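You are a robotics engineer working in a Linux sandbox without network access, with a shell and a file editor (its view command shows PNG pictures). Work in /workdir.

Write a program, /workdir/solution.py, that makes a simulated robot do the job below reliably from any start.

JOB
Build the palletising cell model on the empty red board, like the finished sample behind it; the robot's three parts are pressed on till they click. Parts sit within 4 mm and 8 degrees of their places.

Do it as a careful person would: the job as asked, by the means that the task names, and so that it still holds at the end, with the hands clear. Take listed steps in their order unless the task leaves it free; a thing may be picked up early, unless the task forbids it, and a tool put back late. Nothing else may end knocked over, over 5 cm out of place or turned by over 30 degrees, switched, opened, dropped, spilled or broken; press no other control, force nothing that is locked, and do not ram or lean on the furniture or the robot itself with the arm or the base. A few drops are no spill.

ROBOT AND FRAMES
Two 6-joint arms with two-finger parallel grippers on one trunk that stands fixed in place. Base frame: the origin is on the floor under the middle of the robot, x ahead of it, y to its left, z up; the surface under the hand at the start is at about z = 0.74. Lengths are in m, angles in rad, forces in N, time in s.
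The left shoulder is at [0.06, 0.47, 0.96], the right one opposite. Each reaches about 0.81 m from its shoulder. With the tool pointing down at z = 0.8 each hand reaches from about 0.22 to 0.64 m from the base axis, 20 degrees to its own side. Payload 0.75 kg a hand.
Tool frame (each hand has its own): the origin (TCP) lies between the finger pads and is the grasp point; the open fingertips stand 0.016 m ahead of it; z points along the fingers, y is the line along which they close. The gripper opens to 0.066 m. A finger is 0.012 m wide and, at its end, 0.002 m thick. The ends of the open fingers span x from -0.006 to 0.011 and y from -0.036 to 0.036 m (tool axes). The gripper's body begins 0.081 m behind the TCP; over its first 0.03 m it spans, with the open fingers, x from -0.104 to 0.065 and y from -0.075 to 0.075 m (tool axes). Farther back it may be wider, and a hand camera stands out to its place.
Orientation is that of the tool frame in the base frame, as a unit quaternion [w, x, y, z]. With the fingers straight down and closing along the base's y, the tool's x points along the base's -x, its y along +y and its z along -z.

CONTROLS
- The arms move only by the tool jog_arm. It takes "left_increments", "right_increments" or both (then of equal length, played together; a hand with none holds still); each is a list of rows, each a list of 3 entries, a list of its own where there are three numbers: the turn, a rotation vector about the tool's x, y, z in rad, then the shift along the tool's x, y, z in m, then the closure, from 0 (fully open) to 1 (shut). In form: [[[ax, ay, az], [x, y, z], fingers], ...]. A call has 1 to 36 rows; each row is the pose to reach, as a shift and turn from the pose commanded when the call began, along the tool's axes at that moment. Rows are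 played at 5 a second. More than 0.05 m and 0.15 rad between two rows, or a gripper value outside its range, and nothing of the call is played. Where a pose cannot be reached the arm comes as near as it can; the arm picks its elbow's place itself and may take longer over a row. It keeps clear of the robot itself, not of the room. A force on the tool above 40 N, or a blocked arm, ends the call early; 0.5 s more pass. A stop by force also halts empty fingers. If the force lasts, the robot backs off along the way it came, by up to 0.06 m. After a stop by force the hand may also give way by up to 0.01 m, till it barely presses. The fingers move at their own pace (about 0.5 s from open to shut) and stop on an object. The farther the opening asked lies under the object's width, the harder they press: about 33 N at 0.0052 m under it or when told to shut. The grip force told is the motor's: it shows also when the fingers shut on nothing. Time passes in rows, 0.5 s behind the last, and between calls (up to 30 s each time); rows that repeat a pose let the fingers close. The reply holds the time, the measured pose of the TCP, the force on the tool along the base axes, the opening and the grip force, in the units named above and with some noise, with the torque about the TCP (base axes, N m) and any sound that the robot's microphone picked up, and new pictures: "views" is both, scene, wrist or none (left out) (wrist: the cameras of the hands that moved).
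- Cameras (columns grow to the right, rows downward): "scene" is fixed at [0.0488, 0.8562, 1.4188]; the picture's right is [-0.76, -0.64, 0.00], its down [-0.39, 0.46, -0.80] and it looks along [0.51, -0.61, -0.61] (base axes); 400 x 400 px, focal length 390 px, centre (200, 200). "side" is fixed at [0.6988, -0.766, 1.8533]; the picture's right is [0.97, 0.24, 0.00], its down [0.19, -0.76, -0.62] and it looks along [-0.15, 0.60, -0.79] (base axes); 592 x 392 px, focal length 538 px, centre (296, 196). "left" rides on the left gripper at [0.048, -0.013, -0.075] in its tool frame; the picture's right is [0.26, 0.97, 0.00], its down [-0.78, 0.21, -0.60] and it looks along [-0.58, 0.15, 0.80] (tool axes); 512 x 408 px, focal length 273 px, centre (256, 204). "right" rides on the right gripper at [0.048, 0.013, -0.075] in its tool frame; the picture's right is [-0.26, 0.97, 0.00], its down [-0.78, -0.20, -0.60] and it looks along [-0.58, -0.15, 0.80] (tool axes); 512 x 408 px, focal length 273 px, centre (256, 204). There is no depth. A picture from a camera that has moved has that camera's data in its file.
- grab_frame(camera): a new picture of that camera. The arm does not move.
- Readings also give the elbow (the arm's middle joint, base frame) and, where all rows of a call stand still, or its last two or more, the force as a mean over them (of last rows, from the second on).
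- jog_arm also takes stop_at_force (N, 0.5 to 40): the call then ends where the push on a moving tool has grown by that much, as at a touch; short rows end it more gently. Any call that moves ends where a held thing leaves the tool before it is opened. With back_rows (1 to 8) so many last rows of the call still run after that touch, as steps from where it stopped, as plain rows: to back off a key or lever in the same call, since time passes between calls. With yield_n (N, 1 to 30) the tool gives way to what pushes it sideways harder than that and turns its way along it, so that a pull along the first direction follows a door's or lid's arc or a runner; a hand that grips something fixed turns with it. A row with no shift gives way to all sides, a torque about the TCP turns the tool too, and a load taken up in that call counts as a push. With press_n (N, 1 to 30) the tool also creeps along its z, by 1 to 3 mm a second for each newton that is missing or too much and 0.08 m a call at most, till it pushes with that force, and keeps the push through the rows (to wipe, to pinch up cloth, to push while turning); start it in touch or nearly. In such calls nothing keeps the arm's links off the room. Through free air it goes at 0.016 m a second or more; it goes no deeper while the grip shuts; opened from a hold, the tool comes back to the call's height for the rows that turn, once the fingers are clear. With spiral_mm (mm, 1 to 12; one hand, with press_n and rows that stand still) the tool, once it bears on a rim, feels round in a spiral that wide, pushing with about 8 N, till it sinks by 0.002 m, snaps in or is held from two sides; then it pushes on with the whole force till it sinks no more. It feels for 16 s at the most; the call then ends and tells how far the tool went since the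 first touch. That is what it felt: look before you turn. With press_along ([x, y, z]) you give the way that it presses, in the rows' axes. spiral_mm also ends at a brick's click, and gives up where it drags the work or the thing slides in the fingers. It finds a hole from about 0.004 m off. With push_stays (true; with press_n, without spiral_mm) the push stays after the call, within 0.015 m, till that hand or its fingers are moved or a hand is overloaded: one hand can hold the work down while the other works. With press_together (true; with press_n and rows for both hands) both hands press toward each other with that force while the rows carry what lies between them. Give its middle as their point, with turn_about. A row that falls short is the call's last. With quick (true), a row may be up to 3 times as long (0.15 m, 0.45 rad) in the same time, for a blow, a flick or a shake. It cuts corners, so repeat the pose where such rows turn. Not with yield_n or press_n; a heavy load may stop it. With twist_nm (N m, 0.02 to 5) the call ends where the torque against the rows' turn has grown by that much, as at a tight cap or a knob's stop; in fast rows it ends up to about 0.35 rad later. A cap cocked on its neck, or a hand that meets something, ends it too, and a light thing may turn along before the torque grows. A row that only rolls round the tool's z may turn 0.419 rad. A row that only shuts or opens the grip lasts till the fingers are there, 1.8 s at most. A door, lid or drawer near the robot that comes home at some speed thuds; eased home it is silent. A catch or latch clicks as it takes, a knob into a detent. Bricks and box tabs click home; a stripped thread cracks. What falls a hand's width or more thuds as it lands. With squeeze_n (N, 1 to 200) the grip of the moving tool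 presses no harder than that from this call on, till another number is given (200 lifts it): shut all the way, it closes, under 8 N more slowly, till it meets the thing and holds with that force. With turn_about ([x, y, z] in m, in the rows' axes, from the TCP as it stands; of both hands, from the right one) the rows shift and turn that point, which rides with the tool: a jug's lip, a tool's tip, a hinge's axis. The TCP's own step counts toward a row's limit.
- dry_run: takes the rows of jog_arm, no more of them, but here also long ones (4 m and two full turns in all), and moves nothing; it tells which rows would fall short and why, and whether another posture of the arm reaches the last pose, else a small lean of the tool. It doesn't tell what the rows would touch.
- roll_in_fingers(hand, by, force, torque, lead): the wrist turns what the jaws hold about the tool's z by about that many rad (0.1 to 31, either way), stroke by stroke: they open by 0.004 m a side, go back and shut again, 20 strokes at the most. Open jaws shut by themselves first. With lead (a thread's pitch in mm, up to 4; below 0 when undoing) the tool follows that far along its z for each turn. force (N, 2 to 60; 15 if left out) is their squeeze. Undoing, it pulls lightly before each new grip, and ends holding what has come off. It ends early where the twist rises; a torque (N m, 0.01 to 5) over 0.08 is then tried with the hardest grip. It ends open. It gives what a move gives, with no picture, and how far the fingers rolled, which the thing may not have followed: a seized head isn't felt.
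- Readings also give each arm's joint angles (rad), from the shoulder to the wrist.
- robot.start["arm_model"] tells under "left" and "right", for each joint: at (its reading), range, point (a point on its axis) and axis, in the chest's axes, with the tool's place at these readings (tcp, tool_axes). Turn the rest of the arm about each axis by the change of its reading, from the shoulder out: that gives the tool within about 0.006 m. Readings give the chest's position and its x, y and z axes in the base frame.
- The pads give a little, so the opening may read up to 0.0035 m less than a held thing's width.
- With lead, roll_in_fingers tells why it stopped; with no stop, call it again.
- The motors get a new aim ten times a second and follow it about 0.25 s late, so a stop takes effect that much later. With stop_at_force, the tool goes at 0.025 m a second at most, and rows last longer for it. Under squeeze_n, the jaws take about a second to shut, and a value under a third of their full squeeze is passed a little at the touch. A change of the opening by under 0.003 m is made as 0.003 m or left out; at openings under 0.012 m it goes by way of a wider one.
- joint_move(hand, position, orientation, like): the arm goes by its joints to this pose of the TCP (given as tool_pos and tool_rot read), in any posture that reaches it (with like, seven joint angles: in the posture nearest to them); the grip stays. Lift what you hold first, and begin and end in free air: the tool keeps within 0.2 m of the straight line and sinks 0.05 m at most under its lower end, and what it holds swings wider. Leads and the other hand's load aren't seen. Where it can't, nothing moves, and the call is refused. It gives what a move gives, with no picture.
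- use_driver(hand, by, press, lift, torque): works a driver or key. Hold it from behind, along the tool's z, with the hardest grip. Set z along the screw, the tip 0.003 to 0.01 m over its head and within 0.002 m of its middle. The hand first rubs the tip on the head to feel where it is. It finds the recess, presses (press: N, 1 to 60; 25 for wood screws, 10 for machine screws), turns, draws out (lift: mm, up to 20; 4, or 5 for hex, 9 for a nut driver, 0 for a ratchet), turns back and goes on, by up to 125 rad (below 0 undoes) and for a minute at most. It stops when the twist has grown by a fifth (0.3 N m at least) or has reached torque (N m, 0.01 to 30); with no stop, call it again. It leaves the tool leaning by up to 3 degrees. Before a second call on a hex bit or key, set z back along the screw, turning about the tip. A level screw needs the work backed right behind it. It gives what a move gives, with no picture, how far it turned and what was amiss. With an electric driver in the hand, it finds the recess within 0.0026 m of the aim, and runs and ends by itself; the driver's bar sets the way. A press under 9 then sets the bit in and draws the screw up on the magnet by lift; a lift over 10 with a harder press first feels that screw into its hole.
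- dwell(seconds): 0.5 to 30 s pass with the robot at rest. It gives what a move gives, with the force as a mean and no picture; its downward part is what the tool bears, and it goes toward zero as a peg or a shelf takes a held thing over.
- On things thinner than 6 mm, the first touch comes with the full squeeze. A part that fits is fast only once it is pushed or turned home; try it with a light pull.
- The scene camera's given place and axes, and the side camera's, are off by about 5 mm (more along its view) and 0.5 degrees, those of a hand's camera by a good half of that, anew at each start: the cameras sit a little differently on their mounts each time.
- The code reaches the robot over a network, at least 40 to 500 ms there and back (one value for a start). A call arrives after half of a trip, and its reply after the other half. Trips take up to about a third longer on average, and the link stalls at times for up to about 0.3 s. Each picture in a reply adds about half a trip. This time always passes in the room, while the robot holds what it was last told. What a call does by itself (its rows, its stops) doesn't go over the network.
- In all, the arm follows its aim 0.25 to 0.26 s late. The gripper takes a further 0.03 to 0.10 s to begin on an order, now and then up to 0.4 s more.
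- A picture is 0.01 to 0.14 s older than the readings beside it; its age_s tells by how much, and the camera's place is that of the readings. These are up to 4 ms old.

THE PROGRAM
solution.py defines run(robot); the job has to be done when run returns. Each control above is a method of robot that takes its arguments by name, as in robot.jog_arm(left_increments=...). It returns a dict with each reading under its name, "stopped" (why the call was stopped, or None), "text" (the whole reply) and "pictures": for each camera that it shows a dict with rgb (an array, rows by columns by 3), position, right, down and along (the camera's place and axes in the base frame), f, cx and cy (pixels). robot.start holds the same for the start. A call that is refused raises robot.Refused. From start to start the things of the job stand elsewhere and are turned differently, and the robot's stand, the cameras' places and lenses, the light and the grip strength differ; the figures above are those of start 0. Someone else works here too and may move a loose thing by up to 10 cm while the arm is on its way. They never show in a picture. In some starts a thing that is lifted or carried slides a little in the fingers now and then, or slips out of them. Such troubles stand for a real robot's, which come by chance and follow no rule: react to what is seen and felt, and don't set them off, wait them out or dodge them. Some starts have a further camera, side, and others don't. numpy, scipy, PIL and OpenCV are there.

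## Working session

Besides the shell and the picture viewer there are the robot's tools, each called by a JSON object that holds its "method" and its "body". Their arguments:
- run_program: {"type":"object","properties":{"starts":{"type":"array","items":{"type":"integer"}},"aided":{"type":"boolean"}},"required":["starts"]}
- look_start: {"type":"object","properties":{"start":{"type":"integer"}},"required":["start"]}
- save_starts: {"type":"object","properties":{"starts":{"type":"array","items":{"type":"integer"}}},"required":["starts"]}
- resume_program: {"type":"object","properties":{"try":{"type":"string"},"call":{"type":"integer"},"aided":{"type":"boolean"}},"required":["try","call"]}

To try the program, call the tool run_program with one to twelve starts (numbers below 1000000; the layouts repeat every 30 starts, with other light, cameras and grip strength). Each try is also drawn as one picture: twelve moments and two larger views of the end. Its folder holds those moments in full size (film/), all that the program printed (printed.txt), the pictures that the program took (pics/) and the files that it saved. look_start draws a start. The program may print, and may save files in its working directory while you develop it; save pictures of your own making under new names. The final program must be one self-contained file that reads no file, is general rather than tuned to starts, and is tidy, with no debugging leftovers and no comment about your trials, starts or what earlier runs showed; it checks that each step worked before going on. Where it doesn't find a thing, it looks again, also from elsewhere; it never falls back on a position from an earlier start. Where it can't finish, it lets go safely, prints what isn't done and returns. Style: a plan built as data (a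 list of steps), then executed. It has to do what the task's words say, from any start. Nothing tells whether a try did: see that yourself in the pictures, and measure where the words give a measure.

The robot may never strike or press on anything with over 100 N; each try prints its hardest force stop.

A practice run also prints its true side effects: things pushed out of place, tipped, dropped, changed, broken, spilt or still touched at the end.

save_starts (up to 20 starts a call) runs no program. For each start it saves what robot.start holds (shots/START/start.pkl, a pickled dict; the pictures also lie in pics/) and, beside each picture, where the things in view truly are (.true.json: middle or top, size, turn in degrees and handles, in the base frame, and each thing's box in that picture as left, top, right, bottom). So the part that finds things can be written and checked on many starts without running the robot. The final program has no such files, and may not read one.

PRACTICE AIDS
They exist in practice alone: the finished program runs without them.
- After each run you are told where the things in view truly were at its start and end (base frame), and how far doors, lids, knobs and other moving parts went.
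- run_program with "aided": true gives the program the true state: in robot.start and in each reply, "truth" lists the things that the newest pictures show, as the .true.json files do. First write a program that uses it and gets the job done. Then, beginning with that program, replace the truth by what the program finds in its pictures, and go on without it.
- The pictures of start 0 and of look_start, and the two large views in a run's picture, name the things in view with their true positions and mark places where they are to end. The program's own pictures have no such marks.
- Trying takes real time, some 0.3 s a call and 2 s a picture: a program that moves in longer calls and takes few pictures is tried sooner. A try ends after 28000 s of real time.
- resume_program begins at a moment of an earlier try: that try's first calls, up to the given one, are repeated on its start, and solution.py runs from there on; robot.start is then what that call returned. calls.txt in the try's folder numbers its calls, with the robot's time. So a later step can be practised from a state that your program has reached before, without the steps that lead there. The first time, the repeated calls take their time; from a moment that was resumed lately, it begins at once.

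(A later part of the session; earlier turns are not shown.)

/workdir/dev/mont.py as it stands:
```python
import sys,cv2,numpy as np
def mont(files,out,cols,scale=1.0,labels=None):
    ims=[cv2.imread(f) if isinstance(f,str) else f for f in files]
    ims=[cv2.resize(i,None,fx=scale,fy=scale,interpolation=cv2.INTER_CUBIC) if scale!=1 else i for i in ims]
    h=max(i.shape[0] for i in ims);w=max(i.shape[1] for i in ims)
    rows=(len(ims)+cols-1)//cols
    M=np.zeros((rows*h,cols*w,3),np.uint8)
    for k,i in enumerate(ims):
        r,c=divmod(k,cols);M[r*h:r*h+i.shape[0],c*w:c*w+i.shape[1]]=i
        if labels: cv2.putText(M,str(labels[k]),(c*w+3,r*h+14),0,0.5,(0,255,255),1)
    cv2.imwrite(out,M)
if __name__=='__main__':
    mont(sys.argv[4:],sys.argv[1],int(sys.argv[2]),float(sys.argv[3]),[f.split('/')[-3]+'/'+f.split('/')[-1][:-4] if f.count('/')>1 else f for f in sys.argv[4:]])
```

```bash
cd /workdir; cat src/l_mover.py src/m_scout.py
```

```text
# ---------------------------------------------------------------- getting about

PARK = np.array([0, -0.3, 1.7, 0, 1.6, 0])


@functools.lru_cache(maxsize=None)
def outlooks():
    """Camera poses round a point that show it in the part of the picture which the fingers leave free."""
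    sights = [rot_z(bearing * DEG) @ rot_y((90 + dip) * DEG) for bearing in range(0, 360, 20) for dip in range(20, 90, 15)]
    return np.array([[pose(R @ rot_z(roll * DEG) @ rot(-17 * DEG * X), -distance * R[:, 2]) for roll in range(0, 360, 30)]
                     for R in sights for distance in (0.15, 0.2, 0.26, 0.33, 0.42)])


class Mover:
    """Moves one arm about without touching anything, as things stand when it is made."""

    def __init__(self, world, arm, blind=False):
        self.world, self.arm, self.other = world, arm, world.other(arm)
        self.relief = world.relief(more=[UNSEEN] * blind)
        self.carried = world.carried(arm)
        self.few = thinned(self.carried, 0.02)
        self.other_balls = self.balls(self.other, self.other.pose, thinned(world.carried(self.other), 0.02))

    @staticmethod
    def balls(arm, tools, points):
        centres, radii = arm_balls(arm.side, tools)
        return np.concatenate([centres, apply_all(tools, points)], -2), np.r_[radii, [0.006] * len(points)]

    def apart(self, tools):
        return balls_apart(self.balls(self.arm, tools, self.few), self.other_balls)

    def crowding(self, tools):
        apart = self.apart(tools)
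        return self.relief.crowding(self.arm.side, tools, self.carried) + sum(w * (apart < m + 0.005) for m, w in MARGINS)

    def tools_along(self, stops):
        return np.array([self.arm.calibration.tool(q) for a, b in zip(stops, stops[1:]) for q in [a, *joint_line(a, b, 0.05)]])

    def above(self, q, least=0.0):
        """The joint readings at which the hand is clear, as little as may be above where it is at q."""
        calibration, options = self.arm.calibration, []
        T = calibration.tool(q)
        for height in np.arange(0, 0.2, 0.015):
            q = calibration.joints(shifted(T, height * Z), q)
            if height >= least:
                options.append((self.relief.crowding(self.arm.side, shifted(calibration.tool(q), -0.005 * Z), self.carried), height, q))
                if options[-1][0] == 0:
                    break
        return min(options, key=lambda option: option[:2])[2]

    def rise(self):
        q = self.above(self.arm.q)
        if np.abs(q - self.arm.q).max() > 0.015:
            self.arm.glide(self.arm.calibration.tool(q), 0.02)

    def way_to(self, goal):
        """Joint readings to pass on the way; they are bent away from the straight line till it is clear."""
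        start, random = self.arm.q, np.random.default_rng(0)
        ends = self.crowding(self.tools_along([start, start]))[0] + self.crowding(self.tools_along([goal, goal]))[0]

        def rate(stops):
            crowding = self.crowding(self.tools_along([start, *stops, goal]))
            return crowding.sum() + 0.02 * len(crowding), crowding.sum() <= 2 * ends + 2, crowding.max(), stops

        best = rate([])
        for attempt in range(200):
            if best[1]:
                break
            stops = best[3] if len(best[3]) and attempt % 3 else start + np.outer(np.sort(random.random(2)) ** [2, 0.5], goal - start)
            change = random.normal(size=(2, 6)) * [0.2, 0.2, 0.25, 0.2, 0.3, 0.4] - [0, 0.25, 0, 0, 0, 0]
            stops = np.clip(stops + change * random.random((2, 1)) * (0.5 + attempt / 100), JOINT_LOW + 0.3, JOINT_HIGH - 0.05)
            best = min(best, rate(stops), key=lambda option: option[0])
        if best[2] >= 100 > ends:
            raise Trouble("there is no free way for the arm")
        return [*best[3], goal]

    def make_room(self, *stops):
        """Sends the other hand home if it is idle and near this one's way."""
        if (not self.world.riders(self.other) and np.abs(self.other.q - PARK).max() > 0.1
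                and self.apart(self.tools_along([self.arm.q, *stops])).min() < 0.06):
            Mover(self.world, self.other).travel(PARK, False)
            self.__init__(self.world, self.arm)

    def travel(self, goal, first_right=True):
        self.rise()
        if first_right:
            self.make_room(goal)
        for q in self.way_to(goal):
            self.arm.swing(q)
        for thing in self.world.riders(self.arm):
            thing.disturb(0.7 * DEG, 0.5 * MM)

    def joints(self, tool):
        cost, q = posture_costs(self.arm, tool, True)
        if cost == np.inf:
            raise Trouble("that is out of the arm's reach")
        return self.arm.calibration.joints(tool, q)

    def approach(self, tool, least):
        """Goes to a clear place straight above that pose of the tool."""
        q = self.joints(tool)
        high = self.above(q, least)
        self.make_room(high, q)
        self.travel(high)

    def hidden(self, points, eyes, but):
        """The share of the points that something hides from each eye."""
        scene = self.world.scene(but) + [(shape, self.other.pose) for shape in (BODY, fingers(round(self.other.width / MM)))]
        centres, radii = (values[-6:] for values in arm_balls(self.other.side, self.other.pose))
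        shares = []
        for point in points:
            rays, to = eyes - point, centres - point
            along = np.clip(rays @ to.T / (rays ** 2).sum(1, keepdims=True), 0, 1)
            blocked = (np.linalg.norm(along[..., None] * rays[:, None] - to, axis=2) < radii).any(1)
            for shape, T in scene:
                blocked |= shape.cast(apply(inv(T), point), rays @ T[:3, :3])[0] < 1
            shares.append(blocked)
        return np.mean(shares, 0)

    def outlook(self, points, but=(), earlier=(), distance=0.15, dip=35 * DEG, across=0 * Z):
        """The cost and joint readings of the best view of the points, from a new side and across a given direction."""
        centre, cameras = points.mean(0), outlooks().copy()
        offsets = cameras[:, 0, :3, 3].copy()
        cameras[..., :3, 3] += centre
        tools = cameras @ inv(self.world.cameras[self.arm].local)
        costs, q = posture_costs(self.arm, tools, True)
        view_costs = (8 * np.abs(np.linalg.norm(offsets, axis=1) - distance) + 4 * self.hidden(points, centre + offsets, but)
                      + (np.arcsin(unit(offsets)[:, 2]) - dip) ** 2 + 2 * (unit(offsets) @ across) ** 2
                      + sum(2 * np.maximum(unit(offsets) @ unit(eye - centre), 0) ** 4 for eye in earlier))
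        costs = (0.5 * costs + view_costs[:, None] + 0.08 * np.abs(q - self.arm.q).sum(-1)).ravel()
        order = np.argsort(costs)[:np.isfinite(costs).sum()]
        for batch in np.array_split(order, len(order) // 40 + 1):
            poses = tools.reshape(-1, 4, 4)[batch]
            clear = (self.crowding(poses) == 0) & (self.apart(poses) > 0.04)
            if clear.any():
                return costs[batch[clear][0]], q.reshape(-1, 6)[batch[clear][0]]
        return np.inf, None


# ---------------------------------------------------------------- looking about

SURVEY = np.array([[0.9, 0.5, 0.9, 0, 2.0, -0.5], [0.5, 0.5, 0.9, 0, 1.6, -0.9],
                   [0.2, 0.3, 1.2, 0, 1.9, -0.2], [-0.1, 0.2, 1.3, 0, 2.0, -0.3]])
LOOKOUTS = np.array([(x, y, TABLE_Z) for x in (0.33, 0.52, 0.72) for y in np.arange(-0.6, 0.61, 0.2)])


def some(points, count=8):
    return points[np.linspace(0, len(points) - 1, count).astype(int)]


class Scout:
    """Decides where to look from, and finds things again that are not where they were."""

    def __init__(self, world):
        self.world = world

    def survey(self):
        world = self.world
        for arm in world.arms:
            arm.grip(FULL_OPENING)
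            Mover(world, arm, True).travel(PARK)
        for arm in world.arms:
            first = arm.look()
            for q in SURVEY:
                Mover(world, arm, True).travel(q)
                if arm not in world.cameras:
                    world.mount_camera(arm, [first, arm.look()])
                world.look(arm)
            Mover(world, arm, True).travel(PARK)
        for thing in world.things:
            if thing.lost:
                world.search(thing, world.views)
        self.hunt([thing for thing in world.things if thing.lost])

    def go_to_see(self, arms, points, blind=False, **wishes):
        """Sends the free arm that gets the best view of the points there; tells which, or None."""
        movers = [Mover(self.world, arm, blind) for arm in arms if not self.world.riders(arm)]
        _, q, mover = min([(*mover.outlook(points, **wishes), mover) for mover in movers],
                          key=lambda option: option[0], default=(0, None, None))
        if q is None:
            return None
        mover.travel(q, len(arms) > 1)
        mover.arm.grip(FULL_OPENING)
        return mover.arm

    def views_of(self, thing, arms, count, dip=40 * DEG):
        """Pictures of the thing from so many sides, each taken when it is asked for."""
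        eyes = []
        for _ in range(count):
            arm = self.go_to_see(arms, some(apply(thing.pose, thing.kind.load)), but=[thing], earlier=eyes, dip=dip)
            if arm:
                eyes.append(self.world.cameras[arm].pose[:3, 3])
                yield self.world.look(arm)

    def hunt(self, things, near=None):
        """Looks for lost things all over the table, beginning near a place, till they are found."""
        world, views = self.world, []
        places = LOOKOUTS if near is None else [near, near, *sorted(LOOKOUTS, key=lambda place: norm(place - near))]
        for place in places:
            if not any(thing.lost for thing in things):
                break
            eyes = [view.pose[:3, 3] for view in views if view.sees(place, world.scene())]
            if len(eyes) < 2:
                arm = self.go_to_see(world.arms, (place + 0.01 * Z)[None], True, earlier=eyes, distance=0.3, dip=65 * DEG)
                if arm:
                    views.append(world.look(arm))
                    self.take_bearings(views[-1])
                    for thing in things:
                        if thing.lost:
                            world.search(thing, views[-1:])

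    def take_bearings(self, view, but=None):
        """Learns how the camera lies from the largest known things in its picture."""
        world = self.world
        marks = [thing for thing in world.things if thing.known and not thing.parent and thing is not but
                 and thing.kind.name != "sample" and view.shows(thing, 0.1 if thing is world.board else 0.6)
                 and norm(thing.middle - view.pose[:3, 3]) < 0.22 + 3 * thing.kind.shape.radius]
        for thing in sorted(marks, key=lambda thing: -thing.kind.shape.radius)[:2]:
            world.sight(thing, view, thing.disturbed)

    def relocate(self, thing, view):
        """Searches the picture for a thing that did not show at its place; tells whether it was found."""
        thing.lost = True
        found = self.world.search(thing, [view])
        thing.lost = False
        return found

    def expect(self, view, thing):
        """Brings the thing up to date from the picture and tells whether it showed; trouble if it has moved."""
        world = self.world
        before, carrier = thing.middle, thing.parent if isinstance(thing.parent, Thing) else None
        self.take_bearings(view, carrier or thing)
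        if carrier and world.sight(carrier, view, True) is False:
            self.relocate(carrier, view)
        seen = world.sight(thing, view, True)
        if seen is False and not thing.parent:
            seen = self.relocate(thing, view)
        if norm(before - thing.middle) > 0.025:
            raise Trouble(f"the {thing.kind.name} has moved")
        return seen

    def confirm(self, thing, arms):
        """Looks for the thing from other sides till it shows. If it does not, it is lost, or its rack is."""
        rack = thing.parent if thing.parent is not self.world.board else None
        if rack:
            rack.disturbed = True
        if not any(self.expect(view, thing) for view in self.views_of(thing, arms, 2)):
            self.world.lose(*((rack, False) if rack and rack.disturbed else (thing, thing.parent is not None)))
            raise Trouble(f"the {thing.kind.name} is not where it was")
        return True

    def check_round(self, view, point, but):
        """Makes sure that the loose things near the point are where they were."""
        for thing in self.world.things[2:]:
            if (thing.known and not thing.parent and thing not in but and view.shows(thing, 0.7)
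                    and norm((thing.middle - point)[:2]) < 0.14 + thing.kind.shape.radius
                    and self.world.sight(thing, view, True) is False):
                self.relocate(thing, view)

    def inspect(self, thing):
        """Looks at the thing from several sides, till it is sure which way round it lies."""
        seen = False
        for view in self.views_of(thing, self.world.arms, 5, (70 if thing.kind.name == "base" else 40) * DEG):
            seen |= bool(self.expect(view, thing))
            if thing.way_known:
                return
        thing.evidence[0] += 25
        if not seen:
            self.world.lose(thing)
            raise Trouble(f"the {thing.kind.name} is not where it was")
```

```bash
cd /workdir; cat src/n_hands.py src/o_builder.py src/p_run.py
```

```text
# ---------------------------------------------------------------- handling the parts

GRIP_ERROR, EASE = 0.0032, 0.0055
HOVER, IN_LEAD, ENGAGED = 0.0045, 0.0015, 0.0048
TRIES = 6


class Place(namedtuple("Place", "support seat depth clicks aside", defaults=(0.0, False, np.zeros(3)))):
    """Where a part is to be set down: a pose on a support (or on the table), in a socket of that depth."""

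    def goal(self, height=0.0):
        return shifted(self.support.pose @ self.seat if self.support else self.seat, height * Z)

    def tool(self, thing, height):
        return self.goal(height) @ inv(thing.local)

    def height_of(self, thing):
        return (thing.pose - self.goal())[2, 3]

    def holds(self, thing, distance, angle):
        """Whether the thing is within that distance and angle of this place."""
        kind, T = thing.kind, self.goal()
        R = T[:3, :3].T @ thing.pose[:3, :3]
        turn = math.acos(min(1, R[2, 2])) if kind.round else min(norm(rotvec(R @ spin[:3, :3])) for spin in kind.spins)
        return turn < angle and norm((thing.pose[:3, 3] - T[:3, 3]) * [1, 1, 0.7]) < distance


def hold_on(thing):
    return Hold(thing.parent, inv(thing.local), thing.parent.span, 0.0)


def way_out(tool):
    """The way in which open fingers leave a part: between straight back and straight up."""
    return unit(Z - tool[2, 1] * tool[:3, 1] - tool[:3, 2])


class Hands:
    """Picks parts up, passes them over and puts them in place, checking each move."""

    def __init__(self, world, scout):
        self.world, self.scout = world, scout

    def see(self, arm, thing):
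        return self.scout.expect(self.world.look(arm), thing)

    def shut_on(self, thing, hold):
        """Brings the open fingers round the part and shuts them."""
        arm = hold.arm
        arm.settle(thing.pose @ hold.tool, 0.001, step=0.008)
        if norm(apply(thing.pose @ hold.tool, PAD) - apply(arm.pose, PAD)) > 0.004:
            raise Trouble("something is in the fingers' way")
        arm.grip(0)
        if abs(arm.span - hold.width) > GRIP_ERROR:
            raise Trouble(f"the fingers did not close on the {thing.kind.name} as they should")
        self.take(arm, thing, apply(hold.tool, PAD))

    def take(self, arm, thing, pinched):
        """The part rides with the hand from now on; the fingers have drawn its pinched point to their middle."""
        tool, point = arm.pose, apply(thing.pose, pinched)
        thing.attach(arm)
        thing.loosen(spread(0.8 * DEG, [0.5 * MM, 2 * MM, 0.5 * MM], tool[:3, :3], point - thing.pose[:3, 3]))
        across_pads = tool[:3, 1] @ (slopes_at(thing, point) - slopes_at(arm, point))[3:]
        weight = np.array([[(0.3 * MM) ** -2]])
        self.world.belief.learn(across_pads[None], weight, weight[0] * (tool[:3, 1] @ (tool[:3, 3] - point)))

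    def let_go(self, arm, away=None, distance=0.022):
        """Opens the fingers a little and draws them off."""
        if arm.closure == 1:
            arm.grip(opening_for(arm.span))
        arm.glide(shifted(arm.pose, distance * (way_out(arm.pose) if away is None else away)), 0.008, False)

    def pick(self, thing, hold):
        arm, world, rack = hold.arm, self.world, thing.parent

        def before():
            tool = thing.pose @ hold.tool
            return shifted(tool, 0.018 * way_out(tool))

        Mover(world, arm).rise()
        arm.grip(FULL_OPENING)
        Mover(world, arm).approach(before(), 0.025)
        view = world.look(arm)
        seen = self.scout.expect(view, thing)
        if seen is False:
            seen = self.scout.confirm(thing, [world.other(arm)])
        self.scout.check_round(view, thing.middle, [thing, rack])
        if hold_costs(arm, (thing.pose @ hold.tool)[None], np.array([hold.width]), world.relief([thing]), True)[0] == np.inf:
            raise Trouble(f"there is no room to take the {thing.kind.name} that way")
        arm.grip(opening_for(hold.width))
        arm.come(before(), 0.002)
        if not (self.see(arm, thing) or seen):
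            self.scout.confirm(thing, [world.other(arm)])
        try:
            arm.settle(before(), 0.003)
            self.shut_on(thing, hold)
        except Trouble:
            thing.disturb(2 * DEG, 2 * MM)
            self.let_go(arm)
            raise
        arm.glide(shifted(arm.pose, 0.02 * Z), 0.003, False)
        if rack:
            rack.disturb(0.5 * DEG, 0.7 * MM)
        Mover(world, arm).rise()

    def hand_over(self, thing, meeting):
        world, giver, hold = self.world, thing.parent, meeting.taker
        taker, mover = hold.arm, Mover(self.world, thing.parent)

        def before(distance):
            return thing.pose @ hold.tool @ pose(p=-distance * Z)

        mover.travel(mover.joints(meeting.giver_pose))
        seen = self.see(giver, thing)
        Mover(world, taker).rise()
        taker.grip(FULL_OPENING)
        mover = Mover(world, taker)
        mover.travel(mover.joints(before(0.06)))
        thing.disturbed = True
        if not (self.see(taker, thing) or seen):
            raise Trouble(f"the {thing.kind.name} does not show where the hand should hold it")
        if hands_apart(inv(thing.local), giver.width, hold.tool, hold.width) < 0.01:
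            raise Trouble(f"the {thing.kind.name} has slid, and leaves no room for the other hand")
        try:
            taker.grip(opening_for(hold.width))
            taker.settle(before(0.045), 0.003)
            taker.settle(before(0.02), 0.002)
            self.see(taker, thing)
            taker.settle(before(0.02), 0.003)
            self.shut_on(thing, hold)
        except Trouble:
            self.let_go(taker, -taker.pose[:3, 2], 0.06)
            raise
        giver.rest()
        self.let_go(giver, -giver.pose[:3, 2], 0.06)
        taker.rest()
        thing.disturb(1.5 * DEG, 0.7 * MM)

    def put(self, thing, place):
        """Sets the held part down at the place, presses it on if it has to click, and lets go."""
        world, arm, eyes = self.world, thing.parent, []
        hover, aside = place.depth + HOVER, world.board.pose[:3, :3] @ place.aside
        Mover(world, arm).approach(shifted(place.tool(thing, hover), aside), 0.015)
        self.watch([arm], thing, place)
        arm.come(shifted(place.tool(thing, hover + 0.003), aside), 0.002, thing.local[:3, 3])
        arm.clicked = False
        for _ in range(TRIES):
            self.line_up(thing, place, eyes)
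            if self.seat(thing, place, [world.other(arm)] * bool(eyes) + [arm]):
                break
            arm.glide(shifted(arm.pose, (hover - place.height_of(thing)) * Z), 0.003, False)
            thing.disturb(1 * DEG, 0.5 * MM)
        else:
            raise Trouble(f"the {thing.kind.name} does not go in")
        if thing.held:
            self.ease(thing, place)
        arm.grip(opening_for(arm.span - EASE))
        self.let_go(arm)
        Mover(world, arm).rise()
        arm.grip(FULL_OPENING)

    def watch(self, arms, thing, place):
        """Looks at the part and its place from these hands; tells whether the part showed."""
        seen = False
        for arm in arms:
            view = self.world.look(arm)
            self.scout.take_bearings(view, thing)
            if place.support not in (None, self.world.board):
                self.world.sight(place.support, view, place.support.disturbed)
            seen |= bool(self.world.sight(thing, view, True))
        return seen

    def doubt(self, thing, place):
        """The spread of the part's foot against its place, in the level direction in which it is widest."""
        foot = thing.pose[:3, 3]
        variances, ways = np.linalg.eigh(self.world.belief.doubt((slopes_at(thing, foot) - slopes_at(place.support, foot))[3:5]))
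        return math.sqrt(max(variances[1], 0)) * np.r_[ways[:, 1], 0]

    def line_up(self, thing, place, eyes):
        """Brings the part right over its place. The other hand looks on, from a new side each time."""
        world, arm, other = self.world, thing.parent, self.world.other(thing.parent)
        seen, foot = self.watch([arm], thing, place), thing.kind.load[apply(thing.pose, thing.kind.load)[:, 2] < place.goal(0.04)[2, 3]]
        for views in range(3):
            doubt = self.doubt(thing, place)
            if seen and (not place.support or (views or not place.depth) and norm(doubt) < (0.45 if place.depth else 0.9) * MM):
                break
            if not self.scout.go_to_see([other], some(apply(thing.pose, foot if len(foot) else thing.kind.load)), but=[thing],
                                        dip=30 * DEG, earlier=eyes[-3:], across=unit(doubt)):
                break
            eyes.append(world.cameras[other].pose[:3, 3])
            seen |= self.watch([other], thing, place)
        if not seen and place.support:
            raise Trouble(f"the {thing.kind.name} does not show where the hand should hold it")
        off = norm((thing.pose - place.goal())[:2, 3])
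        arm.settle(place.tool(thing, place.depth + HOVER), 0.0007, thing.local[:3, 3], 0.004)
        if off > 0.004 and place.support:
            self.watch([other] * bool(eyes) + [arm], thing, place)
            arm.settle(place.tool(thing, place.depth + HOVER), 0.0007, thing.local[:3, 3], 0.004)

    def seat(self, thing, place, watchers):
        """Lowers the part into its place; tells whether it is home. If not, the hand still holds it."""
        arm, hold = thing.parent, hold_on(thing)
        sunk = self.lower(thing, place)
        if place.depth:
            self.world.board.disturb(0.2 * DEG, 0.5 * MM)
        if not (arm.clicked or place.clicks and sunk > ENGAGED):
            if place.depth and sunk < (IN_LEAD if thing.kind.stands else ENGAGED):
                return False
            self.ease(thing, place)
            home = not place.support or self.watch(watchers, thing, place) and place.holds(thing, 0.0022 + 0.002 * place.clicks, 4 * DEG)
            if home and not place.clicks:
                return True
            self.shut_on(thing, hold)
            if not home:
                return False
        return self.press(thing, place)

    def lower(self, thing, place):
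        """Lowers the held part gently as far as it goes; tells how deep it is in the socket."""
        arm, stalls = thing.parent, 0
        if not place.depth:
            arm.settle(place.tool(thing, 0.001), 0.0007, thing.local[:3, 3], 0.002)
        while stalls < 2 and place.depth and place.height_of(thing) > 0.0022 and not arm.clicked:
            height = place.height_of(thing)
            arm.glide(place.tool(thing, max(min(height, place.depth + 0.001) - 0.0055, 0)), 0.002, False)
            stalls += place.height_of(thing) > height - 0.0015
        return place.depth - place.height_of(thing)

    def ease(self, thing, place):
        """Takes the push off and parts the fingers a little, so that the part sinks home by its weight."""
        arm = thing.parent
        arm.push(arm.q, thing.pose[:3, 3], 0 * Z)
        thing.attach(None)
        arm.grip(arm.width + EASE)
        fall = max(place.height_of(thing), 0)
        thing.loosen(spread(1.5 * DEG, [1.2 * MM, 1.2 * MM, 1 * MM + fall]))
        thing.disturbed, thing.or_else = True, [shifted(thing.pose, -fall * Z)]

    def press(self, thing, place):
        """Pushes the part straight down, harder and harder; tells whether it clicked."""
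        arm, sideways = thing.parent, np.zeros(3)
        start, q = arm.pose, arm.q
        for force in (8, 16, 22, 27, 31, 35, 42, 55):
            q = arm.calibration.joints(shifted(start, (arm.pose - start)[2, 3] * Z), q)
            if arm.clicked or arm.push(q, place.goal()[:3, 3], force * (sideways - Z))["stopped"]:
                break
            sideways += 0.25 * arm.force * [1, 1, 0] / max(force, 16)
        self.world.board.disturb(0.7 * DEG, 2 * MM)
        return arm.clicked


# ---------------------------------------------------------------- working through the plan

MOST_MOVES = 14
IN_SOCKET = spread(0.6 * DEG, 0.35 * MM)


class Builder:
    """Carries out the steps of a plan, one checked move at a time."""

    def __init__(self, robot):
        self.world = World(robot)
        self.scout = Scout(self.world)
        self.hands = Hands(self.world, self.scout)
        self.placed, self.moves = {}, Counter()

    def seat(self, step):
        return self.world.board.pose @ step.seat

    def router(self, step, but=(), beside=()):
        relief = self.world.relief(but, [(KINDS[other.kind].shape, self.seat(other)) for other in beside])
        return Router(self.world.arms, KINDS[step.kind], relief, self.seat(step), step.clicks)

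    def access(self, step, beside=()):
        """How awkward it is to put this step's part in place, were those of the other steps there already."""
        router = self.router(step, beside=beside)
        return min([route.cost for route in router.finishes(router.all_holds)[:1]] + [20])

    def ordered(self, plan):
        """The steps in an order in which each leaves room for the later ones, found from the last to the first."""
        alone, left, order = {step.name: self.access(step) for step in plan}, list(plan), []
        while left:
            harms = []
            for step in reversed(left):
                if not any(step.name in other.after for other in left):
                    harms.append((self.access(step, [other for other in left if other is not step]) - alone[step.name], step))
                    if harms[-1][0] < 0.5:
                        break
            last = min(harms, key=lambda harm: harm[0])[1]
            left, order = [step for step in left if step is not last], [last] + order
        return order

    def stock(self, step):
        return [thing for thing in self.world.things if thing.kind.name == step.kind and thing not in self.placed.values()]

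    def best_pick(self, step, lenient):
        """The part that is best taken for the step, and its route."""
        options = [(Route(np.inf, None), None)]
        for thing in self.stock(step):
            if thing.known:
                router = self.router(step, [thing])
                options.append((router.route(router.picks(thing.pose, lenient), lenient), thing))
        return min(options, key=lambda option: option[0].cost)

    def next_pick(self, plan):
        """The first step that can be done now and does not shut out an earlier one, with its part and route."""
        ready = [step for step in plan if step.name not in self.placed and self.moves[step.name] < MOST_MOVES
                 and all(name in self.placed for name in step.after)]
        for lenient in (False, True):
            for i, step in enumerate(ready):
                route, thing = self.best_pick(step, lenient)
                if route.hold and (lenient or all(self.access(skipped, [step]) < self.access(skipped) + 3 for skipped in ready[:i])):
                    return step, thing, route
        return None

    def place_for(self, step, plan, T):
        """The place that the pose T stands for; a part that clicks onto another is measured against that one."""
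        below = next((other for other in plan if step.clicks and other.name in step.after), None)
        support, origin = (self.placed[below.name], self.seat(below)) if below else (self.world.board, self.world.board.pose)
        return Place(support, inv(origin) @ T, step.depth, step.clicks, np.array(step.aside, float))

    @contextlib.contextmanager
    def trying(self, arm, tool):
        """If this goes wrong, that pose of the hand is less liked from then on."""
        try:
            yield
        except Trouble:
            arm.mishaps.append(tool)
            raise

    def carry_on(self, step, thing, plan):
        """Takes the held part one move nearer to its place; where there is no way, it is set down."""
        hold, router = hold_on(thing), self.router(step)
        then = self.moves[step.name] <= MOST_MOVES and router.route([hold], True).then or router.anywhere(hold)
        if not then or self.moves[step.name] > MOST_MOVES + 3:
            raise Stuck(f"the {step.name} cannot be set down")
        if isinstance(then, Pass):
            with self.trying(hold.arm, then.giver_pose):
                self.hands.hand_over(thing, then)
            return
        place = self.place_for(step, plan, then.pose) if then.final else Place(None, then.pose)
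        with self.trying(hold.arm, then.pose @ hold.tool):
            self.hands.put(thing, place)
            if not then.final:
                return
            if place.depth:
                thing.put(place.goal(), IN_SOCKET, self.world.board)
            else:
                thing.disturb(1 * DEG, 0.7 * MM)
                if self.hands.watch([hold.arm], thing, place) and not place.holds(thing, 0.003, 4 * DEG):
                    raise Trouble("it has shifted as the fingers left it")
                thing.attach(self.world.board)
        self.placed[step.name] = thing

    def recover(self):
        """After trouble: notes what has been dropped, and looks for what is lost."""
        world = self.world
        for arm in world.arms:
            if arm.closure == 1 and (arm.width < EMPTY or not world.riders(arm)):
                for thing in world.riders(arm):
                    world.lose(thing, True)
                arm.grip(opening_for(arm.span))
            Mover(world, arm).rise()
        for thing in world.things:
            if thing.lost and not thing.hunted:
                thing.hunted = True
                self.scout.hunt([thing], thing.middle * [1, 1, 0] + TABLE_Z * Z)
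                thing.hunted = thing.lost

    def audit(self, plan):
        """Looks again at the parts that nothing holds in place; those that do not sit right are to be done again."""
        world = self.world
        steps = [step for step in plan if step.name in self.placed
                 and not any(step.name in other.after and other.name in self.placed for other in plan)]
        things = [self.placed[step.name] for step in steps]
        for thing in things:
            thing.disturb(0.5 * DEG, 0.5 * MM)
        for step, thing in zip(steps, things):
            missed = 0
            for view in self.scout.views_of(thing, world.arms, 3 * thing.disturbed):
                self.scout.take_bearings(view)
                missed += world.sight(thing, view, True) is False
                for other in things:
                    if other.disturbed and view.shows(other, 0.9) and norm(other.middle - view.pose[:3, 3]) < 0.28:
                        world.sight(other, view)
                if not thing.disturbed:
                    break
            if thing.disturbed and missed > 1:
                world.lose(thing, True)
            if thing.lost or not (step.clicks or Place(world.board, step.seat).holds(thing, 0.0035, 7 * DEG)):
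                print(f"{step.name}: it does not sit right any more")
                thing.attach(None)
                del self.placed[step.name]

    def work(self, plan):
        """Makes one move after another, till no step of the plan can be taken further."""
        while True:
            held = next((thing for thing in self.world.things if thing.held), None)
            if not held:
                choice = self.next_pick(plan)
                if not choice:
                    return
                step, thing, route = choice
            self.moves[step.name] += 1
            try:
                if held:
                    self.carry_on(step, held, plan)
                elif not thing.way_known:
                    self.scout.inspect(thing)
                else:
                    with self.trying(route.hold.arm, thing.pose @ route.hold.tool):
                        self.hands.pick(thing, route.hold)
            except Trouble as trouble:
                print(f"{step.name}: {trouble}")
                with contextlib.suppress(Trouble):
                    self.recover()

    def build(self, plan):
        self.scout.survey()
        if self.world.board.lost:
            raise Stuck("the board is not to be found")
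        plan = self.ordered(plan)
        for _ in range(3):
            self.work(plan)
            self.audit(plan)
            if len(self.placed) == len(plan):
                return
            lost = [thing for thing in self.world.things if thing.lost and thing.kind.pinches]
            for thing in lost:
                thing.fallen = True
            self.scout.hunt(lost)

    def clear_hands(self):
        """Leaves what is still held as low as it can be brought, and takes both hands home."""
        for arm in self.world.arms:
            with contextlib.suppress(Trouble):
                for thing in self.world.riders(arm):
                    fall = self.world.relief().gap(apply(arm.pose, self.world.carried(arm)), 0.0).min()
                    arm.glide(shifted(arm.pose, min(0.002 - fall, 0) * Z), 0.005, False)
                    thing.attach(None)
                    self.hands.let_go(arm)
                Mover(self.world, arm).travel(PARK)


def run(robot):
    builder = Builder(robot)
    try:
        builder.build(PLAN)
    except (Stuck, Trouble) as trouble:
        print(trouble)
    builder.clear_hands()
    missing = [step.name for step in PLAN if step.name not in builder.placed]
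    print("Not done: " + ", ".join(missing) if missing else "The model is built.")
```

```bash
cd /workdir; cat dev/lab.py; cat dev/mk.sh dev/lg.sh dev/core.py dev/t_find.py; grep -n "backdrop\|finds" -r dev/*.py | grep -v "^dev/lab.py\|^dev/t_find" | head
```

```text
import pickle,time,traceback
SC=np.r_[[1/DEG]*3,[1000]*3]
np.set_printoptions(precision=1,suppress=True,linewidth=200)
T0=time.time();LOG=open('log.txt','w');ST={'n':0,'v':0,'t':0,'d':0}
def say(*a):print(f"[{ST['n']} {ST['t']:.0f}s c{time.process_time():.0f} w{time.time()-T0:.0f}]"+' '*ST['d'],*a,file=LOG,flush=True)
def extra(r):return [l for l in r['text'].split('\n') if l and not l.startswith(('left_','right_','chest','time_s','taken','stops so far','left joints allow','right joints allow'))]
class Rec:
    def __init__(s,robot):s.robot=robot;s.start=robot.start;s.Refused=robot.Refused
    def __getattr__(s,name):
        if name.startswith('__'):raise AttributeError(name)
        def f(**k):
            ST['n']+=1
            try:r=getattr(s.robot,name)(**k)
            except s.Refused as e:say('REFUSED',name,e,k if name=='joint_move' else '');raise
            ST['t']=r.get('time_s',ST['t'])
            if extra(r) and name!='grab_frame':say('TEXT',name,extra(r))
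            if r.get('truth'):ST['truth']=r['truth']
            return r
        return f
def brief(x):
    if isinstance(x,Thing):return f'{x.kind.name}@{x.middle*1000}'
    if isinstance(x,Arm):return x.name
    if isinstance(x,Hold):return f'{x.arm.name} pad{apply(x.tool,PAD)*1000} z{x.tool[:3,2]} w{x.width*1000:.0f} c{x.cost:.1f}'
    if isinstance(x,Pass):return f'pass at {x.giver_pose[:3,3]*1000} to {brief(x.taker)}'
    if isinstance(x,Step):return x.name
    return ''
def traced(cls,name,show=lambda r:r):
    old=getattr(cls,name)
    def f(self,*a,**k):
        say('>',name,*[b for b in map(brief,a) if b]);ST['d']+=1
        try:r=old(self,*a,**k)
        except Exception as e:ST['d']-=1;say('!',name,repr(e));raise
        ST['d']-=1
        if r is not None:say('<',name,show(r))
        return r
    setattr(cls,name,f)
for c,n in((Hands,'pick'),(Hands,'hand_over'),(Hands,'put'),(Hands,'press'),(Scout,'inspect'),(Scout,'hunt'),(Scout,'relocate'),(Builder,'recover'),(Builder,'audit'),(Scout,'confirm'),(Hands,'ease')):traced(c,n)
traced(Builder,'ordered',lambda r:[s.name for s in r])
traced(Builder,'next_pick',lambda r:(r[0].name,brief(r[1]),round(r[2].cost,1),type(r[2].then).__name__))
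def patch(cls):
    def deco(f):
        old=getattr(cls,f.__name__);setattr(cls,f.__name__,lambda self,*a,**k:f(old,self,*a,**k))
    return deco
def dump(w,v):
    p=v.picture;im=(255*(p.rgb[...,::-1]/255.)**.7).astype(np.uint8);im=cv2.resize(im,None,fx=2,fy=2,interpolation=cv2.INTER_CUBIC)
    for t in v.tried:
        if t.known:
            L=outline(p,t.kind.shape,t.pose,w.around(t,v),5)
            if len(L.points):
                for q in (p.project(apply(t.pose,L.points))[0]+.5)*2-.5:cv2.circle(im,(int(round(q[0]*8)),int(round(q[1]*8))),8,(0,255,0),-1,cv2.LINE_AA,3)
    cv2.putText(im,f'v{v.n}',(5,25),0,.8,(255,255,255),2);cv2.imwrite(f'v{v.n:03d}.jpg',im,[1,80])
@patch(World)
def look(old,w,arm):
    v=old(w,arm);ST['v']+=1;v.n=ST['v'];v.tried=[];v.call=ST['n']
    pickle.dump(dict(call=v.call,arm=arm.name,camera=v.pose,f=v.picture.f,things=[(t.kind.name,t.pose,t.known,getattr(t.parent,'name',None),w.belief.doubt(w.slopes_in(v,t))) for t in w.things],hands=[(a.pose,a.width) for a in w.arms]),open(f'v{v.n:03d}.pkl','wb'))
    return v
@patch(World)
def match(old,w,*a,**k):
    m=old(w,*a,**k);ST['m'].append(m);return m
@patch(World)
def sight(old,w,t,v,*a,**k):
    ST['m']=[];T=inv(v.pose)@t.pose;r=old(w,t,v,*a,**k)
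    if ST['m'] and ST.get('surveyed') and r is not None:
        m=ST['m'];v.tried.append(t);R=both(v.pose[:3,:3]);say(f'v{v.n} {v.arm.name[0]} {t.kind.name} {r} {m[0].share:.2f}'+(f'/{max(x.share for x in m[1:]):.2f}' if m[1:] else ''),f'n{m[0].count:.0f}',R@twist_between(T,inv(v.pose)@t.pose)*SC,(t.evidence-t.evidence[0])[1:] if len(t.evidence)>1 else '');dump(w,v)
    return r
@patch(World)
def search(old,w,t,vs,*a,**k):
    r=old(w,t,vs,*a,**k);say('search',t.kind.name,r,[round(f.quality,2) for f in w.finds],brief(t) if r else '',[v.n for v in vs][-1]);return r
@patch(Scout)
def survey(old,s):
    old(s);ST['surveyed']=1;w=s.world
    pickle.dump(([(t.kind.name,t.pose) for t in w.things if t.known],[a.calibration.state for a in w.arms]),open('lay.pkl','wb'))
@patch(Hands)
def lower(old,h,t,pl):
    a=t.parent;o=lambda:(t.pose-pl.goal())[:3,3]*1000;b=o();d=norm(h.doubt(t,pl))*1000;tw=twist_between(pl.goal(),t.pose)[:3]/DEG;r=old(h,t,pl)
    say('lower',t.kind.name,f'sunk {r*1000:.1f}/{pl.depth*1000:.0f} doubt {d:.2f}','from',b,'to',o(),'turn',tw,'tilt',round(math.degrees(math.acos(-a.pose[2,2]))));return r
@patch(Place)
def holds(old,pl,t,*a):
    r=old(pl,t,*a);say('holds',t.kind.name,r,twist_between(pl.goal(),t.pose)*SC);return r
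@patch(Hands)
def take(old,h,a,t,p):
    say('take width',round(a.width*1000,1),'pad off',a.pose[:3,:3].T@(apply(t.pose,p)-apply(a.pose,PAD))*1000,'tilt',round(math.degrees(math.acos(-a.pose[2,2]))));old(h,a,t,p)
@patch(Arm)
def push(old,a,q,point,force,*r):
    T=a.pose;x=old(a,q,point,force,*r)
    if norm(force):say('push',force,'read',a.force,'moved',twist_between(T,a.pose)*SC)
    return x
class Pk(pickle.Pickler):
    def persistent_id(s,o):
        if isinstance(o,type) and globals().get(o.__name__) is o:return('g',o.__name__)
        if isinstance(o,Kind):return('k',o.name)
        if isinstance(o,Rec):return('r',)
        if isinstance(o,Backdrop):return('n',)
        if o is BODY:return('g','BODY')
def keep(b):
    with open(f's{ST["n"]:04d}.pkl','wb') as f:Pk(f).dump(b)
@patch(Builder)
def recover(old,b):keep(b);old(b)
@patch(Builder)
def ordered(old,b,p):keep(b);return old(b,p)
@patch(Builder)
def build(old,b,p):
    try:old(b,p)
    finally:keep(b)
_run=run
def run(robot):
    try:_run(Rec(robot))
    except Exception:say(traceback.format_exc());print('CRASH',traceback.format_exc()[-200:])
    finally:say('END')
#!/bin/sh
cd /workdir; cat src/[a-y]_*.py dev/lab.py ${1:+dev/$1.py} > solution.py; python -m py_compile solution.py
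#!/bin/sh
# lg.sh run [pattern] : condensed log
grep -v "'stops so far[^']*'\]" /workdir/runs/$1/log.txt | cut -c1-${W:-175} | grep -E "${2:-next_pick \(|lower|misfit|push|TEXT|REFUSED|! |False|Error|END|hand_over|hunt|inspect|relocate}"
import glob,pickle,sys,time
for f in sorted(glob.glob('/workdir/src/[a-y]_*.py')):
    exec(compile(open(f).read(),f,'exec'),globals())
np.set_printoptions(precision=2,suppress=True,linewidth=220)
def pics(run):
    L=pickle.load(open(f'/workdir/runs/{run}/log.pkl','rb'));out=[]
    for n,k,r in L:
        if n=='grab_frame':
            h=k['camera'];p=Picture(r['pictures'][h]);p.h=h;p.tag=r.get('tag');p.state=r.get('state');p.read=p.camera.copy();p.truth=r.get('truth');p.cmd=r.get('cmd');out.append(p)
    return out
def draw(p,items,others=(),scale=2,crop=None,gamma=0.7,step=2.0):
    im=(255*(p.rgb[...,::-1]/255.)**gamma).astype(np.uint8)
    im=cv2.resize(im,None,fx=scale,fy=scale,interpolation=cv2.INTER_CUBIC);allpx=[]
    for k,(sh,T) in enumerate(items):
        L=outline(p,sh,T,[x for j,x in enumerate(items) if j!=k]+list(others),step)
        if not len(L.points):continue
        px=(p.project(apply(T,L.points))[0]+.5)*scale-.5;allpx.append(px)
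        for q,w in zip(px,L.weight):cv2.circle(im,(int(round(q[0]*8)),int(round(q[1]*8))),7,(0,255,0) if w>.5 else (255,255,0),-1,cv2.LINE_AA,3)
    if crop and allpx:
        a=np.vstack(allpx);c=((a.min(0)+a.max(0))/2).astype(int);r=crop*scale//2
        im=cv2.copyMakeBorder(im,r,r,r,r,0)[c[1]:c[1]+2*r,c[0]:c[0]+2*r].copy()
    return im
sys.path.insert(0,'/workdir/dev')
from mont import mont
class Up(pickle.Unpickler):
    def persistent_load(s,p):return globals()[p[1]] if p[0]=='g' else KINDS[p[1]] if p[0]=='k' else None
def state(run,n=None):
    f=sorted(glob.glob(f'/workdir/runs/{run}/s[0-9]*.pkl'));f=f[-1] if n is None else f[0] if n==0 else f'/workdir/runs/{run}/s{n:04d}.pkl'
    return Up(open(f,'rb')).load()
exec(open('/workdir/dev/replay.py').read())
for s in map(int,sys.argv[1:]):
    t0=time.time();w=survey(s);o=[]
    for t in w.things:
        if t.lost:
            t1=time.time();ok=w.search(t,w.views);o.append(f"{t.kind.name[:3]}{'' if ok else '!!'}:"+'/'.join(f'{f.quality*100:.0f}' for f in w.finds)+(f'({time.time()-t1:.0f}s)' if time.time()-t1>3 else '')+(str((t.evidence-t.evidence[0]).round().astype(int)[1:]) if len(t.evidence)>1 else ''))
    L=truth(s);B=[T for k,T in L if k=='board'][0];C=B@inv(w.board.pose);e=[]
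    for k,T in L:
        c=[(norm(twist_between(T,C@t.pose)[3:]),min(norm(twist_between(T@u,C@t.pose)[:3]) for u in t.kind.spins)) for t in w.things if t.known and t.kind.name==k]
        d,a=min(c) if c else (9,9)
        if d>.004 or a>.06 and not KINDS[k].round:e.append(f'{k} {d*1000:.0f}mm {a/DEG:.0f}deg')
    print(s,f'{time.time()-t0:.0f}s',' '.join(o),'ERR',e,twist_between(B,w.board.pose)[2:5]*[1/DEG,1000,1000],flush=True)
    pickle.dump(([(t.kind.name,t.pose) for t in w.things if t.known],[a.calibration.state for a in w.arms]),open(f'/workdir/dev/lay_{s}.pkl','wb'))
```

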